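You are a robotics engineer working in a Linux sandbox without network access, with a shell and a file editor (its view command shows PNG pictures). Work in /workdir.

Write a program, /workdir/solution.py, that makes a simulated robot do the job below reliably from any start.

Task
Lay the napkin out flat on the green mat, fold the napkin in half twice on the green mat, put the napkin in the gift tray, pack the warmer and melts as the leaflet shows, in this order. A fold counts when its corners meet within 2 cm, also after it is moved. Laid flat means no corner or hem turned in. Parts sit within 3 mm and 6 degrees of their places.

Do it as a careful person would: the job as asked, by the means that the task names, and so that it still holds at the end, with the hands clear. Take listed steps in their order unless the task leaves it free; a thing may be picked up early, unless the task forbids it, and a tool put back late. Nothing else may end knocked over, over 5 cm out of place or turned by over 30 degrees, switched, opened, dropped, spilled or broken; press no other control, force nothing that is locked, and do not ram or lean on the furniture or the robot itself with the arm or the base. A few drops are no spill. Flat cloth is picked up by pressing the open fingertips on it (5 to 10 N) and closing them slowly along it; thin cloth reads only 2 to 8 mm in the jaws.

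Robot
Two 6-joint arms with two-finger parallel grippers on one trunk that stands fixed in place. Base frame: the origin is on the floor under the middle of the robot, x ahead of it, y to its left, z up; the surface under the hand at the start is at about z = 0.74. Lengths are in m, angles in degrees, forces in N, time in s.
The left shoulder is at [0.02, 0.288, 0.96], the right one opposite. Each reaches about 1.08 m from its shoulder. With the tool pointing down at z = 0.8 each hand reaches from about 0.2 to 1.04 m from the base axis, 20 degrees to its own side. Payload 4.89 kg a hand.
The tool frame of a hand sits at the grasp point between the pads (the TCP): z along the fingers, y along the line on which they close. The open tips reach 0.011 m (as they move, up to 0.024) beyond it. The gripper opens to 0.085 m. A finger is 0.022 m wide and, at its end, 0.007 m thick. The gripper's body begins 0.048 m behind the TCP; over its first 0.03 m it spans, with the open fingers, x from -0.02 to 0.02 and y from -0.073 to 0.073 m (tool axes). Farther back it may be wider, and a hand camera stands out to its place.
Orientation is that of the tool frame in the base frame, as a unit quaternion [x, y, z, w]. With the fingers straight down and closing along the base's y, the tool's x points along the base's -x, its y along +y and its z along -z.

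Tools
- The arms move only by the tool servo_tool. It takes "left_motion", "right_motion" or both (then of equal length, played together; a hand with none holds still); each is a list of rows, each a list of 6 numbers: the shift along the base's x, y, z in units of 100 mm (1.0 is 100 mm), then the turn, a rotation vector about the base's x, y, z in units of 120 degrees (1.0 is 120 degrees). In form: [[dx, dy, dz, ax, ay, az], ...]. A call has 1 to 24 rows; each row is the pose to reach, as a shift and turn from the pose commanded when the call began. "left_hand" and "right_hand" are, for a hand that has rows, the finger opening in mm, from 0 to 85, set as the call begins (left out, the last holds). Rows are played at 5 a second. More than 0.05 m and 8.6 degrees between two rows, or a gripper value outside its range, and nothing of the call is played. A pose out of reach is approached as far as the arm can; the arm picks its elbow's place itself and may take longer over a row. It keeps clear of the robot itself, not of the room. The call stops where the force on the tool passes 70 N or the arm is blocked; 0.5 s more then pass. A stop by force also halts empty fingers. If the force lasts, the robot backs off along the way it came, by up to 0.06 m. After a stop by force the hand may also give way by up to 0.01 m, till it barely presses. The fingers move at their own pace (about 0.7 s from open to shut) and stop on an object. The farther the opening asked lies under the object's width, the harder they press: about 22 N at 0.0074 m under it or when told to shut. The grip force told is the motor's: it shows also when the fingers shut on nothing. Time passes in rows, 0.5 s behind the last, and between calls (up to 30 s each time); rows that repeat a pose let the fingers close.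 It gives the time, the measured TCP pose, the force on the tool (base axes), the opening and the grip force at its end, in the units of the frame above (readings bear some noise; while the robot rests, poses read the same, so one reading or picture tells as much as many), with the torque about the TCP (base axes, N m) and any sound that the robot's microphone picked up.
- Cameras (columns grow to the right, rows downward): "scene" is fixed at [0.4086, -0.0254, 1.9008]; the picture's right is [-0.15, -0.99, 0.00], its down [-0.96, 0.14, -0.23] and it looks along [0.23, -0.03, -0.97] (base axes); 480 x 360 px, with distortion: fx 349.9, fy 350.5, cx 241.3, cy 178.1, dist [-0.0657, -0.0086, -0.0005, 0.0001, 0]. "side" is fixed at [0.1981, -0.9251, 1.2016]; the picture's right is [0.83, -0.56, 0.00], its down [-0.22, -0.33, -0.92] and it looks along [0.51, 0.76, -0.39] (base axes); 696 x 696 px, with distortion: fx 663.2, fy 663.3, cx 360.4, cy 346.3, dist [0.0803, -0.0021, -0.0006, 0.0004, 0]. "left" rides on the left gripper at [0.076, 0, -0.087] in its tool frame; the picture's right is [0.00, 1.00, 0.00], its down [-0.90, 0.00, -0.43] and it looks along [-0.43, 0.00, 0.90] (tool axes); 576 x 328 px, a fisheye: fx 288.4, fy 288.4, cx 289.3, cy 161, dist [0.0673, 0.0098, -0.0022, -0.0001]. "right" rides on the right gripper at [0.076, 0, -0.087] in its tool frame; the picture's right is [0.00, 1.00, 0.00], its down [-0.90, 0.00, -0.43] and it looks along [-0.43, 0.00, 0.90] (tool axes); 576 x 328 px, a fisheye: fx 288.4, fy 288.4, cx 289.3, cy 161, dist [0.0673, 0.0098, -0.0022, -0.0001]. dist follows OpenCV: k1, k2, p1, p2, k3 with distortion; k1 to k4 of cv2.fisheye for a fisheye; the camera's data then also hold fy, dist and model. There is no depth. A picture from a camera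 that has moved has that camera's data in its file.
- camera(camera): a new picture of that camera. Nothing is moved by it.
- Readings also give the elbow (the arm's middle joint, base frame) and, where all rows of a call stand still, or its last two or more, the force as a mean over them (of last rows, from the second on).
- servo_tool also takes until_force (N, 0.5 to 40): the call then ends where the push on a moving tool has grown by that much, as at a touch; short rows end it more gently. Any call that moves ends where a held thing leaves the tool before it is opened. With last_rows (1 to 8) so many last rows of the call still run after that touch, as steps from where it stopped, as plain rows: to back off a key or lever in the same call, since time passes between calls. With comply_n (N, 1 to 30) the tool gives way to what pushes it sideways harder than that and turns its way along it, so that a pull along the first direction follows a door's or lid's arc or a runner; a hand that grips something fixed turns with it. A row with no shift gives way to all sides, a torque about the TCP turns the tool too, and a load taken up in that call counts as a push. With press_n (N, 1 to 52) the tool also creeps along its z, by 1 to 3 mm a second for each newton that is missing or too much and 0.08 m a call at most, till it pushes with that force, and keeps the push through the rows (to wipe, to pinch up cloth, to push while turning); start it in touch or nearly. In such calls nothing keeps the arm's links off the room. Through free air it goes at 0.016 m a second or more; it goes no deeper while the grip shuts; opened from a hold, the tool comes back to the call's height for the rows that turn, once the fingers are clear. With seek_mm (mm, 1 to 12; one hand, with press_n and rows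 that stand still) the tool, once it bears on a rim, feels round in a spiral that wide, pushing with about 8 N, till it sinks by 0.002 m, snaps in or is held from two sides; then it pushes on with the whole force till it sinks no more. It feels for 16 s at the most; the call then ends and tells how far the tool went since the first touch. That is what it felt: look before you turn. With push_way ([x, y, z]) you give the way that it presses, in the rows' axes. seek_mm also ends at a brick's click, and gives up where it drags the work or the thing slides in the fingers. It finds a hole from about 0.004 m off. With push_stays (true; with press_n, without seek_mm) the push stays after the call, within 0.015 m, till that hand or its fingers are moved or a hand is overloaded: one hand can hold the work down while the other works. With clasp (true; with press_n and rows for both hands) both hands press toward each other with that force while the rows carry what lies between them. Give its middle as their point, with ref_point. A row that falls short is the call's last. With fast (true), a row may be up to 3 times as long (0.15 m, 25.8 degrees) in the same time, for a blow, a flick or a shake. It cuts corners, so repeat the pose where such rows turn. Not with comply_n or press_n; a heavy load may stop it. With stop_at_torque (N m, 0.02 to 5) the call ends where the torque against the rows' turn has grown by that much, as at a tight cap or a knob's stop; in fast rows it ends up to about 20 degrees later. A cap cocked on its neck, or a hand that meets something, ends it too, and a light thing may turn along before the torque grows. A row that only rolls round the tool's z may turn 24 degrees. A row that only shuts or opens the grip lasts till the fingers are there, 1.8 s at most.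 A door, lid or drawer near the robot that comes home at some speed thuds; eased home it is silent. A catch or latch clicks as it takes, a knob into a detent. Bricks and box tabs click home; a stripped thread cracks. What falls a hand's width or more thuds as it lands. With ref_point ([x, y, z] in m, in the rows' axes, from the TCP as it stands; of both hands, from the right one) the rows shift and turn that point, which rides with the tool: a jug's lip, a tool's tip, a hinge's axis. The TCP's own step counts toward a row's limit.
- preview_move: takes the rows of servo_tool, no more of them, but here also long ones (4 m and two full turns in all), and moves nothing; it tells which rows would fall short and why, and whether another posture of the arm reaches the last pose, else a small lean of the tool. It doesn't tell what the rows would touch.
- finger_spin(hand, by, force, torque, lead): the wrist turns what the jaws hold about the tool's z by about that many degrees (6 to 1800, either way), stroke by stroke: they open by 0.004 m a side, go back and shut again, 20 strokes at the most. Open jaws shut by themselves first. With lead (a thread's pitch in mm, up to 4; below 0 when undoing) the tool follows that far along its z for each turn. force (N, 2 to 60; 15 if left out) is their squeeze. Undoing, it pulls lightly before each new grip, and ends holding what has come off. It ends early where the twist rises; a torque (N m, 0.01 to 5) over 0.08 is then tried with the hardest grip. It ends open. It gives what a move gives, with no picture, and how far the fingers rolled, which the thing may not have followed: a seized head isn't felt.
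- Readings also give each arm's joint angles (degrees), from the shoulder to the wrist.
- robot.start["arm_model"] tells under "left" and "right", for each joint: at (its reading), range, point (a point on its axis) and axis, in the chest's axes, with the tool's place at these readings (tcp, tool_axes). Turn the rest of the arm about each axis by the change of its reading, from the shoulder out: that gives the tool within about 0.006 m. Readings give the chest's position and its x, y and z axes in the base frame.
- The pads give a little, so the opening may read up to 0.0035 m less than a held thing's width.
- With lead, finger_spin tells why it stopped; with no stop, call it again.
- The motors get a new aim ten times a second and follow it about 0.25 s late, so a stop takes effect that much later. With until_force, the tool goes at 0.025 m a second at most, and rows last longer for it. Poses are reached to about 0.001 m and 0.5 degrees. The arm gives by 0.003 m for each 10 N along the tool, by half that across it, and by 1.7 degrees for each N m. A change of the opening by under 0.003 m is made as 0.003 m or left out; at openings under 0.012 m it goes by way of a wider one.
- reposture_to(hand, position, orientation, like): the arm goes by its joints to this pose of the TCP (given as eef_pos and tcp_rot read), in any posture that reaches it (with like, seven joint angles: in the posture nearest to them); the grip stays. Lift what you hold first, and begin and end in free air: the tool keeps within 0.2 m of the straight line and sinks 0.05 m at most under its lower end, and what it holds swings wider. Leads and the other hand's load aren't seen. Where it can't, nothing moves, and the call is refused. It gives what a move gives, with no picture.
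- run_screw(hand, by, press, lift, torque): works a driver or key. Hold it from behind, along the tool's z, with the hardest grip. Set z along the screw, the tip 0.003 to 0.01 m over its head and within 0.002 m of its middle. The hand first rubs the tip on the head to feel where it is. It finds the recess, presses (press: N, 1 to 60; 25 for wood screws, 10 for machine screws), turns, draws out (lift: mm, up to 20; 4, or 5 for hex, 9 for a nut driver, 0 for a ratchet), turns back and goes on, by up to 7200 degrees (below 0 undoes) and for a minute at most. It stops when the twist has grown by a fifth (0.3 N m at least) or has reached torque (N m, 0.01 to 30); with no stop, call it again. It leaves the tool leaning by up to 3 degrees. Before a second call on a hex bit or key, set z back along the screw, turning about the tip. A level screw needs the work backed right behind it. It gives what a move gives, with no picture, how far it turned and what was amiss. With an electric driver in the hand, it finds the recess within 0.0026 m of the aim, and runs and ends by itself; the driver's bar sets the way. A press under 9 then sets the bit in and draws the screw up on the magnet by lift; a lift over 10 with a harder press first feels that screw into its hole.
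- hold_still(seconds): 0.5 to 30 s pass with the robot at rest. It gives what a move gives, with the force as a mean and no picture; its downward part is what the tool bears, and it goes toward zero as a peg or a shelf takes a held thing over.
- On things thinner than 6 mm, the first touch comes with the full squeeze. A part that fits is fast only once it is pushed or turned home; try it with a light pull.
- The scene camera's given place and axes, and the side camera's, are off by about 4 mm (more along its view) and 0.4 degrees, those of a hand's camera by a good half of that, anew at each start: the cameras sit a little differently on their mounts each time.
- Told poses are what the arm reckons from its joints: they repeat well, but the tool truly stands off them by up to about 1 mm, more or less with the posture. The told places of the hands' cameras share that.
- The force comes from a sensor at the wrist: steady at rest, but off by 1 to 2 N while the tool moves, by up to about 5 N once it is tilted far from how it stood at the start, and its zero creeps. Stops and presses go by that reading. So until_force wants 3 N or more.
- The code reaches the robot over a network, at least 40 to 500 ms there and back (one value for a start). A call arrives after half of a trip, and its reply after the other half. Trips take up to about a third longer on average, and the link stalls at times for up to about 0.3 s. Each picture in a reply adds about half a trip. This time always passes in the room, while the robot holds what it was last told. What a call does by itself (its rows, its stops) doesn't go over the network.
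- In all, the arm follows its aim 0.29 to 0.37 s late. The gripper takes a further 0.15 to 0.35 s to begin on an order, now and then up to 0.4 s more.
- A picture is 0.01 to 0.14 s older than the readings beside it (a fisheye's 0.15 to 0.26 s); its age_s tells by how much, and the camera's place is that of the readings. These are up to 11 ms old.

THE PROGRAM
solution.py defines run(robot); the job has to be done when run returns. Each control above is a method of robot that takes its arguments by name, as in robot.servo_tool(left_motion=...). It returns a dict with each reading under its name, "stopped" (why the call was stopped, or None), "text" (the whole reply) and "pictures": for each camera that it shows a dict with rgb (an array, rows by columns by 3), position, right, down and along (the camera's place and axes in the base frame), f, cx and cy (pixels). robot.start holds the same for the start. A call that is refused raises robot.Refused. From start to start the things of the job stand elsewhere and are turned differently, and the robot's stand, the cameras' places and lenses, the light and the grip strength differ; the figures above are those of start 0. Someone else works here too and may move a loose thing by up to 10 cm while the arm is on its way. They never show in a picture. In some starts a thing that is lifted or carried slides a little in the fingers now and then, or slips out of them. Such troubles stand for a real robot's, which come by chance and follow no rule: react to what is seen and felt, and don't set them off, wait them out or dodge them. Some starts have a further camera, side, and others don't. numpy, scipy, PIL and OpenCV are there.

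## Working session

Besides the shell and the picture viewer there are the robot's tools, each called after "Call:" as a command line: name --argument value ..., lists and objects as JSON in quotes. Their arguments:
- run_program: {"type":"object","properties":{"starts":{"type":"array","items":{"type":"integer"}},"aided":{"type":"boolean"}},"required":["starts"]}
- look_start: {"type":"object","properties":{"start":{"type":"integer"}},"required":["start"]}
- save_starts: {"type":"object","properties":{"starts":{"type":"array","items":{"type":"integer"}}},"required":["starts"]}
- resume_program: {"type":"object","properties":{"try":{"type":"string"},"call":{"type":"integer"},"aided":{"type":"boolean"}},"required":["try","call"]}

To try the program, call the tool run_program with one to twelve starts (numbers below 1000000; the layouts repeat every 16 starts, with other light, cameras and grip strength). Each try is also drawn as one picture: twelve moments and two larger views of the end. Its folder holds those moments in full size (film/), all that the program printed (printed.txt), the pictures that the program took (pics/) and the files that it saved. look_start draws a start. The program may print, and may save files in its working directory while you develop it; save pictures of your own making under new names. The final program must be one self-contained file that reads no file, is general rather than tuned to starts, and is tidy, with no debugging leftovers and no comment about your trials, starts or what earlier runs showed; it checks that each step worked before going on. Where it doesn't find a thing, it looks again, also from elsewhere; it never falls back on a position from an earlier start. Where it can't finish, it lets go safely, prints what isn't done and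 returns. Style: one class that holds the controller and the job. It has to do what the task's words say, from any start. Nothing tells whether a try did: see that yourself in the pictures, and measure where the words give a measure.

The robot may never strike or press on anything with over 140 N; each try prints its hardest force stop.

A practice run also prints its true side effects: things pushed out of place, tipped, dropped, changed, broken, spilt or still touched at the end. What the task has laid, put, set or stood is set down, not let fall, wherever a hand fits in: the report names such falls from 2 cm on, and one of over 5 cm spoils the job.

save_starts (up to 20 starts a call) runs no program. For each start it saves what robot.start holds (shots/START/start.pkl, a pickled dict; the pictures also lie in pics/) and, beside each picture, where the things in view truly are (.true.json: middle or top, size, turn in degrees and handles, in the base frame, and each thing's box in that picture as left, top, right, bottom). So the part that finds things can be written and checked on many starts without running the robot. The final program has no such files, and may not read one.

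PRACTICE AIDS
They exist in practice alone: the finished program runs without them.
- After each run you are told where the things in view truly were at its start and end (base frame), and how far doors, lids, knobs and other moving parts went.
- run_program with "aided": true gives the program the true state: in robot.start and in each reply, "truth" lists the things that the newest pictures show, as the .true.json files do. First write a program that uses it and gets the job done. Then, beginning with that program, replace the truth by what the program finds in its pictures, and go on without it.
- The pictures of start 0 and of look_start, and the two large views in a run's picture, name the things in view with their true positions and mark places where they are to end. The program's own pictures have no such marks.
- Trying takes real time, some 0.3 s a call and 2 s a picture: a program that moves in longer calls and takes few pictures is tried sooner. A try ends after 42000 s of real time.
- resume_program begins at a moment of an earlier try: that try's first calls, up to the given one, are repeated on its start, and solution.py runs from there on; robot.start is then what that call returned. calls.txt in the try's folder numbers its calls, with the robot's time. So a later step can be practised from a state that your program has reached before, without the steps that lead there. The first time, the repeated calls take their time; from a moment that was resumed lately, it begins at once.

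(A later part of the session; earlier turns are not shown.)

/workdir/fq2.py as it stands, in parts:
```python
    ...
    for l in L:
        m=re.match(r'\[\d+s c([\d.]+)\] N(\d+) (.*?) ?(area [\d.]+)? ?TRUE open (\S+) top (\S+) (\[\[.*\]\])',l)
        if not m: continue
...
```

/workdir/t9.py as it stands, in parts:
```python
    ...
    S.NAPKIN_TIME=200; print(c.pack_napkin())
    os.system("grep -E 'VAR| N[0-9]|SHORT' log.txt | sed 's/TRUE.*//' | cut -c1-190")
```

```bash
cd /workdir; for s in 78 80 82 84 81; do grep -E "\] N[0-9]+ SEEN" runs/049_start$s/log.txt | sed 's/^\[[0-9]*s //; s/TRUE open//; s/, /,/g' | tail -n +2 | cut -c1-175; echo; done
python3 - <<'E'
import cv2,numpy as np
rows=[]
for s,ns in ((78,(6,8,10,12,14,16)),(80,(14,16,18,20)),(82,(8,10,12,14,16,20)),(84,(8,10,12,14,16,23)),(81,(8,10,19,21))):
    ims=[cv2.resize(cv2.imread(f'runs/049_start{s}/n{n:02d}.png'),(280,260)) for n in ns]; ims+=[ims[0]*0]*(6-len(ims)); rows.append(np.hstack(ims))
cv2.imwrite('v1.png',np.vstack(rows))
E
```

```text
c136.1] N6 SEEN None 1.1 0.4 0.3 1.7 [324 329 245 311] 0.012 area 0.0934  0.82 top 0.768 [[-204,-132,12],[126,-118,5],[32,82,1],[-213,191,1]]
c185.5] N8 SEEN None 1.3 0.4 3.4 1.8 [327 286 236 316] 0.037 area 0.0914  0.8 top 0.767 [[-204,-135,18],[75,-125,8],[31,74,1],[-212,187,1]]
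c240.0] N10 SEEN None 0.9 0.0 1.5 2.4 [326 309 285 305] 0.027 area 0.0987  0.87 top 0.768 [[-218,-139,15],[97,-144,5],[52,170,10],[-219,176,1]]
c273.6] N12 SEEN None 0.5 0.8 0.3 1.2 [327 323 329 306] 0.031 area 0.1050  0.92 top 0.767 [[-206,-137,16],[117,-139,5],[97,192,1],[-216,184,1]]
c312.9] N14 SEEN None 0.3 0.3 0.2 0.3 [318 311 327 332] 0.007 area 0.1058  0.94 top 0.758 [[-202,-138,18],[108,-162,7],[124,167,1],[-210,174,1]]
c370.1] N16 SEEN None 0.4 0.6 1.1 0.1 [329 300 314 332] 0.016 area 0.1056  0.94 top 0.757 [[-166,-175,17],[138,-147,4],[146,165,11],[-187,149,1]]

c203.0] N9 SEEN None 1.8 1.2 3.8 4.9 [195 303  69 283] 0.024 area 0.0360  0.32 top 0.775 [[116,-15,12],[-200,10,20],[-91,73,1],[-97,61,3]]
c314.9] N14 SEEN None 1.0 0.3 0.4 0.6 [318 330 264 323] 0.014 area 0.0962  0.83 top 0.766 [[-201,183,1],[91,69,2],[120,-133,1],[-215,-138,4]]
c360.4] N16 SEEN None 1.4 0.3 0.4 0.8 [317 320 260 325] 0.018 area 0.0956  0.84 top 0.768 [[-194,178,1],[84,44,1],[108,-158,1],[-225,-137,1]]
c393.6] N18 SEEN None 0.4 0.5 0.5 0.7 [318 333 263 331] 0.007 area 0.0994  0.86 top 0.767 [[-203,186,1],[92,70,1],[125,-132,1],[-211,-137,2]]
c444.9] N20 SEEN None 0.6 0.5 0.3 0.6 [318 325 263 333] 0.009 area 0.0984  0.85 top 0.767 [[-200,182,1],[90,48,1],[110,-158,1],[-226,-139,1]]

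c171.9] N8 SEEN None 0.5 0.2 1.5 0.2 [329 292 320 320] 0.029 area 0.1078  0.96 top 0.756 [[110,181,1],[-217,173,1],[-209,-153,16],[61,-107,1]]
c205.6] N10 SEEN None 0.3 0.4 1.5 0.3 [327 291 327 323] 0.034 area 0.1088  0.96 top 0.751 [[119,189,1],[-207,187,6],[-210,-139,9],[67,-96,1]]
c241.3] N12 SEEN None 0.1 0.1 0.1 1.1 [330 329 293 328] 0.034 area 0.1089  0.95 top 0.751 [[-198,183,10],[-213,-149,1],[113,-161,10],[89,115,1]]
c272.8] N14 SEEN None 0.1 0.3 0.1 1.5 [327 326 297 321] 0.030 area 0.1077  0.95 top 0.752 [[-217,179,8],[-204,-144,11],[118,-143,10],[76,132,1]]
c310.2] N16 SEEN 0 0.3 0.3 0.4 0.4 [332 329 327 332] 0.008 area 0.1103  0.97 top 0.75 [[-170,-182,7],[157,-172,6],[152,157,4],[-183,151,1]]
c339.7] N20 SEEN None 1.5 0.4 0.2 1.7 [150 337 167 328] 0.019 area 0.0577  0.52 top 0.758 [[-214,4,1],[117,46,6],[136,28,7],[-198,20,1]]

c182.8] N8 SEEN None 1.1 0.3 0.9 0.3 [327 323 323 299] 0.028 area 0.1060  0.92 top 0.769 [[117,184,1],[-175,165,1],[-202,-151,2],[109,-128,29]]
c214.5] N10 SEEN None 1.0 0.1 1.0 0.2 [328 328 318 313] 0.014 area 0.1107  0.97 top 0.77 [[111,205,1],[-196,174,1],[-205,-143,1],[106,-108,30]]
c253.2] N12 SEEN None 0.2 1.4 0.4 1.1 [315 331 323 322] 0.016 area 0.1106  0.97 top 0.762 [[-176,164,1],[-175,-148,1],[146,-182,8],[130,139,22]]
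c291.7] N14 SEEN None 1.3 0.3 1.2 0.2 [317 315 326 325] 0.014 area 0.1094  0.96 top 0.765 [[-155,-195,1],[151,-149,1],[151,165,6],[-164,118,25]]
c331.8] N16 SEEN None 1.0 0.2 1.3 0.3 [318 308 324 320] 0.013 area 0.1061  0.98 top 0.765 [[-223,-115,1],[92,-100,1],[111,220,4],[-212,196,25]]
c341.7] N18 SEEN None 1.0 0.2 1.3 0.4 [317 306 327 319] 0.013 area 0.1060  0.98 top 0.765 [[-223,-115,1],[92,-100,1],[111,220,4],[-212,196,25]]
c440.7] N23 SEEN None 0.4 1.0 0.4 1.3 [324 318 309 332] 0.017 area 0.1064  0.94 top 0.755 [[110,-160,2],[108,155,1],[-205,195,12],[-201,-134,1]]
c473.5] N25 SEEN None 0.2 0.5 0.2 1.1 [323 322 312 329] 0.016 area 0.1077  0.95 top 0.751 [[110,-163,2],[104,152,1],[-210,184,11],[-220,-136,3]]

c173.7] N8 SEEN None 0.2 0.3 0.2 1.5 [321 329 329 308] 0.021 area 0.1096  0.97 top 0.754 [[127,-162,5],[103,142,14],[-203,176,3],[-197,-146,11]]
c210.6] N10 SEEN None 0.2 2.0 1.2 1.5 [327 268 320 313] 0.044 area 0.1011  0.89 top 0.773 [[52,-158,7],[99,135,14],[-208,188,7],[-208,-135,12]]
c248.7] N12 SEEN None 1.1 8.2 5.2 4.9 [136 251  39 252] 0.042 area 0.0290  0.26 top 0.787 [[-59,57,8],[-127,-48,15],[52,26,20],[-121,-67,22]]
c392.5] N19 SEEN None 0.3 1.5 0.2 0.7 [304 309 318 331] 0.021 area 0.1069  0.94 top 0.763 [[-203,175,3],[-157,-147,1],[124,-171,6],[119,149,9]]
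c445.7] N21 SEEN None 2.1 0.4 0.4 0.1 [330 333 327 307] 0.006 area 0.1077  0.96 top 0.756 [[-200,-144,1],[123,-86,16],[80,236,7],[-233,174,13]]
```

View /workdir/v1.png

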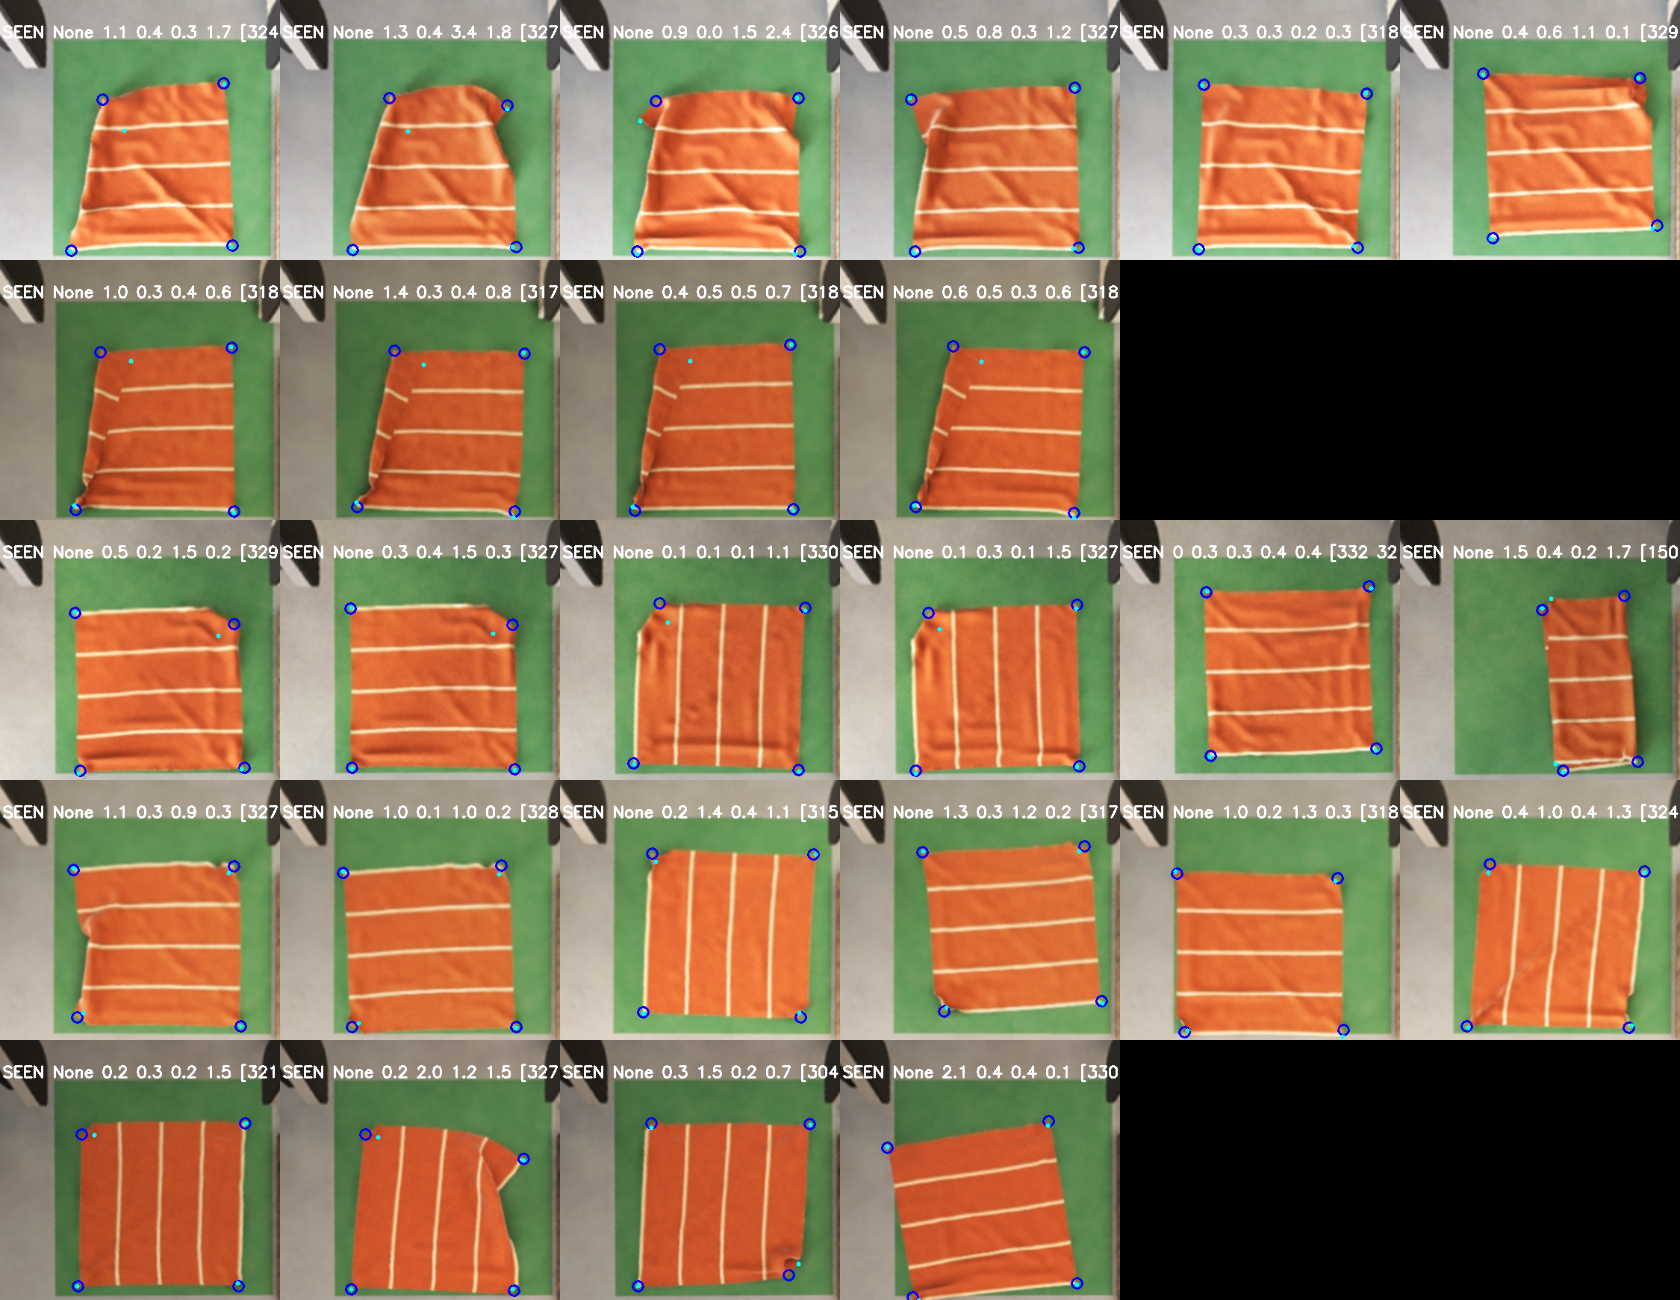

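```bash
cd /workdir; cat > rl.py <<'E'
import re,glob,sys,numpy as np,ast
for d in sorted(sum((glob.glob(f'runs/{r}_*') for r in sys.argv[1:]),[])):
    prev=None; hem=None; ab=''
    for l in open(d+'/log.txt'):
        m=re.match(r'\[\d+s c([\d.]+)\] N(\d+) SEEN (\S+) (.*?) (\[.*?\]) (\S+) area (\S+) TRUE open (\S+) top (\S+) (\[\[.*\]\])',l)
        h=re.match(r'\[\d+s c[\d.]+\] hem (\d)',l)
        if h: hem=int(h.group(1))
        if 'abandon' in l: ab='AB'
        if m:
            C=np.array(ast.literal_eval(m.group(10))); c=C[:,:2]-C[:,:2].mean(0); o=np.argsort((np.degrees(np.arctan2(c[:,1],c[:,0]))-90)%360)
            s=f"{m.group(4)} {' '.join(m.group(5).strip('[]').split())} a{float(m.group(7))*1000:.0f} z{','.join(map(str,C[o,2]))}"
            if hem is not None and prev: print(d[-2:],m.group(2),prev,f'-h{hem}{ab}->',m.group(3),s if m.group(3)=='None' else '')
            prev=s; hem=None; ab=''
E
python3 rl.py 034 037 049
```

```text
52 20 1.3 0.7 0.5 0.3 316 319 330 311 a104 z2,3,1,8 -h1-> 0 
54 15 0.4 0.2 0.3 0.2 305 324 312 327 a104 z8,4,1,10 -h1-> 0 
55 17 1.2 0.9 0.4 0.7 310 329 314 284 a92 z1,4,2,1 -h1-> None 0.1 1.5 0.4 0.3 264 339 327 330 a104 z1,1,8,1
55 20 0.1 1.5 0.4 0.3 264 339 327 330 a104 z1,1,8,1 -h3-> 0 
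56 9 0.7 0.2 0.6 0.1 330 324 334 304 a109 z1,18,1,1 -h2AB-> None 0.4 0.2 0.5 1.3 327 325 323 325 a105 z1,16,1,16
56 12 0.4 0.2 0.5 1.3 327 325 323 325 a105 z1,16,1,16 -h0-> 0 
57 12 0.8 0.2 1.3 0.3 320 317 311 327 a105 z1,3,1,13 -h0-> None 0.9 0.9 1.1 0.2 326 329 305 297 a102 z1,4,1,13
57 15 0.9 0.9 1.1 0.2 326 329 305 297 a102 z1,4,1,13 -h1-> 0 
57 21 0.3 1.2 0.2 1.0 308 324 308 316 a105 z11,1,10,1 -h1-> 0 
59 12 0.2 0.7 0.5 1.9 333 331 278 294 a97 z3,6,2,1 -h0-> None 0.4 0.6 0.4 0.4 326 337 282 328 a101 z3,11,2,1
59 15 0.4 0.6 0.4 0.4 326 337 282 328 a101 z3,11,2,1 -h1-> None 0.4 0.1 0.3 0.2 329 293 326 290 a97 z1,2,3,2
59 18 0.4 0.1 0.3 0.2 329 293 326 290 a97 z1,2,3,2 -h2-> None 0.4 0.1 0.5 0.3 325 297 328 292 a97 z1,1,1,3
59 20 0.4 0.1 0.5 0.3 325 297 328 292 a97 z1,1,1,3 -h0AB-> None 0.3 0.4 0.6 0.4 317 287 330 283 a92 z7,1,1,3
59 23 0.3 0.4 0.6 0.4 317 287 330 283 a92 z7,1,1,3 -h2-> None 0.3 0.1 0.3 0.3 328 296 332 288 a97 z2,1,1,2
61 18 0.7 0.1 1.5 1.6 323 319 295 306 a101 z7,5,1,1 -h0-> None 1.4 0.3 0.9 0.9 323 312 302 307 a100 z1,6,1,2
61 20 1.4 0.3 0.9 0.9 323 312 302 307 a100 z1,6,1,2 -h1AB-> None 3.9 1.6 5.0 4.7 129 310 154 196 a32 z5,24,4,1
62 10 0.5 0.2 0.2 2.4 323 327 231 304 a91 z1,19,8,1 -h1-> 0 
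63 12 3.2 0.6 0.4 1.1 326 329 237 303 a85 z1,1,4,3 -h1-> 0 
64 20 0.3 0.7 1.4 0.3 327 289 307 313 a98 z1,10,1,1 -h0-> 0 
67 12 0.7 0.3 0.3 0.5 284 332 251 330 a90 z18,9,7,1 -h0-> None 0.6 0.4 0.2 0.5 291 330 258 334 a92 z23,10,7,2
67 14 0.6 0.4 0.2 0.5 291 330 258 334 a92 z23,10,7,2 -h0-> None 0.6 0.4 0.3 0.5 290 333 255 337 a93 z22,4,7,2
67 16 0.6 0.4 0.3 0.5 290 333 255 337 a93 z22,4,7,2 -h1AB-> None 0.6 0.3 0.2 0.4 282 326 254 339 a90 z21,6,6,2
67 18 0.6 0.3 0.2 0.4 282 326 254 339 a90 z21,6,6,2 -h3AB-> None 0.5 0.2 0.2 0.2 282 327 254 327 a88 z22,6,6,5
68 10 1.0 0.1 0.5 0.8 321 333 324 297 a101 z2,5,15,6 -h1AB-> None 2.1 2.9 4.8 4.3 127 279 55 302 a33 z1,14,2,1
68 17 0.7 1.1 0.3 0.6 297 306 300 304 a97 z31,1,1,1 -h1AB-> None 4.6 8.9 5.6 5.6 93 332 3 340 a24 z16,0,1,9
71 8 1.2 0.4 0.6 1.9 300 328 244 238 a80 z1,2,1,2 -h1-> 0 
72 8 0.8 0.4 0.1 0.4 278 329 290 305 a94 z16,18,7,4 -h1-> 0 
74 8 1.1 0.6 0.4 0.2 323 325 329 301 a104 z2,1,3,1 -h2AB-> None 0.9 0.4 0.2 0.6 332 328 324 307 a105 z3,1,2,9
74 10 0.9 0.4 0.2 0.6 332 328 324 307 a105 z3,1,2,9 -h1-> None 0.2 0.3 0.5 1.3 327 327 311 309 a107 z6,1,1,1
74 12 0.2 0.3 0.5 1.3 327 327 311 309 a107 z6,1,1,1 -h0-> None 0.1 0.4 0.6 1.0 329 299 328 324 a108 z7,1,1,1
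74 14 0.1 0.4 0.6 1.0 329 299 328 324 a108 z7,1,1,1 -h3-> 0 
77 8 1.3 0.2 0.5 0.2 314 331 323 297 a105 z1,15,3,1 -h1-> 0 
77 20 0.9 0.2 0.2 0.2 315 323 325 327 a108 z1,9,1,1 -h2-> 0 
78 8 1.1 0.4 0.3 1.7 324 329 245 311 a93 z1,12,5,1 -h0-> None 1.3 0.4 3.4 1.8 327 286 236 316 a91 z1,18,8,1
78 10 1.3 0.4 3.4 1.8 327 286 236 316 a91 z1,18,8,1 -h0-> None 0.9 0.0 1.5 2.4 326 309 285 305 a99 z1,15,5,10
78 12 0.9 0.0 1.5 2.4 326 309 285 305 a99 z1,15,5,10 -h0-> None 0.5 0.8 0.3 1.2 327 323 329 306 a105 z1,16,5,1
78 14 0.5 0.8 0.3 1.2 327 323 329 306 a105 z1,16,5,1 -h1AB-> None 0.3 0.3 0.2 0.3 318 311 327 332 a106 z1,18,7,1
78 16 0.3 0.3 0.2 0.3 318 311 327 332 a106 z1,18,7,1 -h2-> None 0.4 0.6 1.1 0.1 329 300 314 332 a106 z1,17,4,11
80 16 1.0 0.3 0.4 0.6 318 330 264 323 a96 z1,4,1,2 -h0-> None 1.4 0.3 0.4 0.8 317 320 260 325 a96 z1,1,1,1
80 18 1.4 0.3 0.4 0.8 317 320 260 325 a96 z1,1,1,1 -h0-> None 0.4 0.5 0.5 0.7 318 333 263 331 a99 z1,2,1,1
80 20 0.4 0.5 0.5 0.7 318 333 263 331 a99 z1,2,1,1 -h0-> None 0.6 0.5 0.3 0.6 318 325 263 333 a98 z1,1,1,1
81 10 0.2 0.3 0.2 1.5 321 329 329 308 a110 z3,11,5,14 -h0-> None 0.2 2.0 1.2 1.5 327 268 320 313 a101 z7,12,7,14
81 12 0.2 2.0 1.2 1.5 327 268 320 313 a101 z7,12,7,14 -h3AB-> None 1.1 8.2 5.2 4.9 136 251 39 252 a29 z15,22,20,8
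81 21 0.3 1.5 0.2 0.7 304 309 318 331 a107 z3,1,6,9 -h3-> None 2.1 0.4 0.4 0.1 330 333 327 307 a108 z13,1,16,7
82 10 0.5 0.2 1.5 0.2 329 292 320 320 a108 z1,16,1,1 -h0-> None 0.3 0.4 1.5 0.3 327 291 327 323 a109 z6,9,1,1
82 12 0.3 0.4 1.5 0.3 327 291 327 323 a109 z6,9,1,1 -h3-> None 0.1 0.1 0.1 1.1 330 329 293 328 a109 z10,1,10,1
82 14 0.1 0.1 0.1 1.1 330 329 293 328 a109 z10,1,10,1 -h0-> None 0.1 0.3 0.1 1.5 327 326 297 321 a108 z8,11,10,1
82 16 0.1 0.3 0.1 1.5 327 326 297 321 a108 z8,11,10,1 -h1-> 0 
84 10 1.1 0.3 0.9 0.3 327 323 323 299 a106 z1,2,29,1 -h0-> None 1.0 0.1 1.0 0.2 328 328 318 313 a111 z1,1,30,1
84 12 1.0 0.1 1.0 0.2 328 328 318 313 a111 z1,1,30,1 -h1-> None 0.2 1.4 0.4 1.1 315 331 323 322 a111 z1,1,8,22
84 14 0.2 1.4 0.4 1.1 315 331 323 322 a111 z1,1,8,22 -h1-> None 1.3 0.3 1.2 0.2 317 315 326 325 a109 z25,1,1,6
84 16 1.3 0.3 1.2 0.2 317 315 326 325 a109 z25,1,1,6 -h0-> None 1.0 0.2 1.3 0.3 318 308 324 320 a106 z25,1,1,4
84 18 1.0 0.2 1.3 0.3 318 308 324 320 a106 z25,1,1,4 -h0AB-> None 1.0 0.2 1.3 0.4 317 306 327 319 a106 z25,1,1,4
84 25 0.4 1.0 0.4 1.3 324 318 309 332 a106 z12,1,2,1 -h0-> None 0.2 0.5 0.2 1.1 323 322 312 329 a108 z11,3,2,1
87 10 0.8 0.2 0.4 0.2 309 327 330 312 a104 z19,4,1,1 -h2-> 0 
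```

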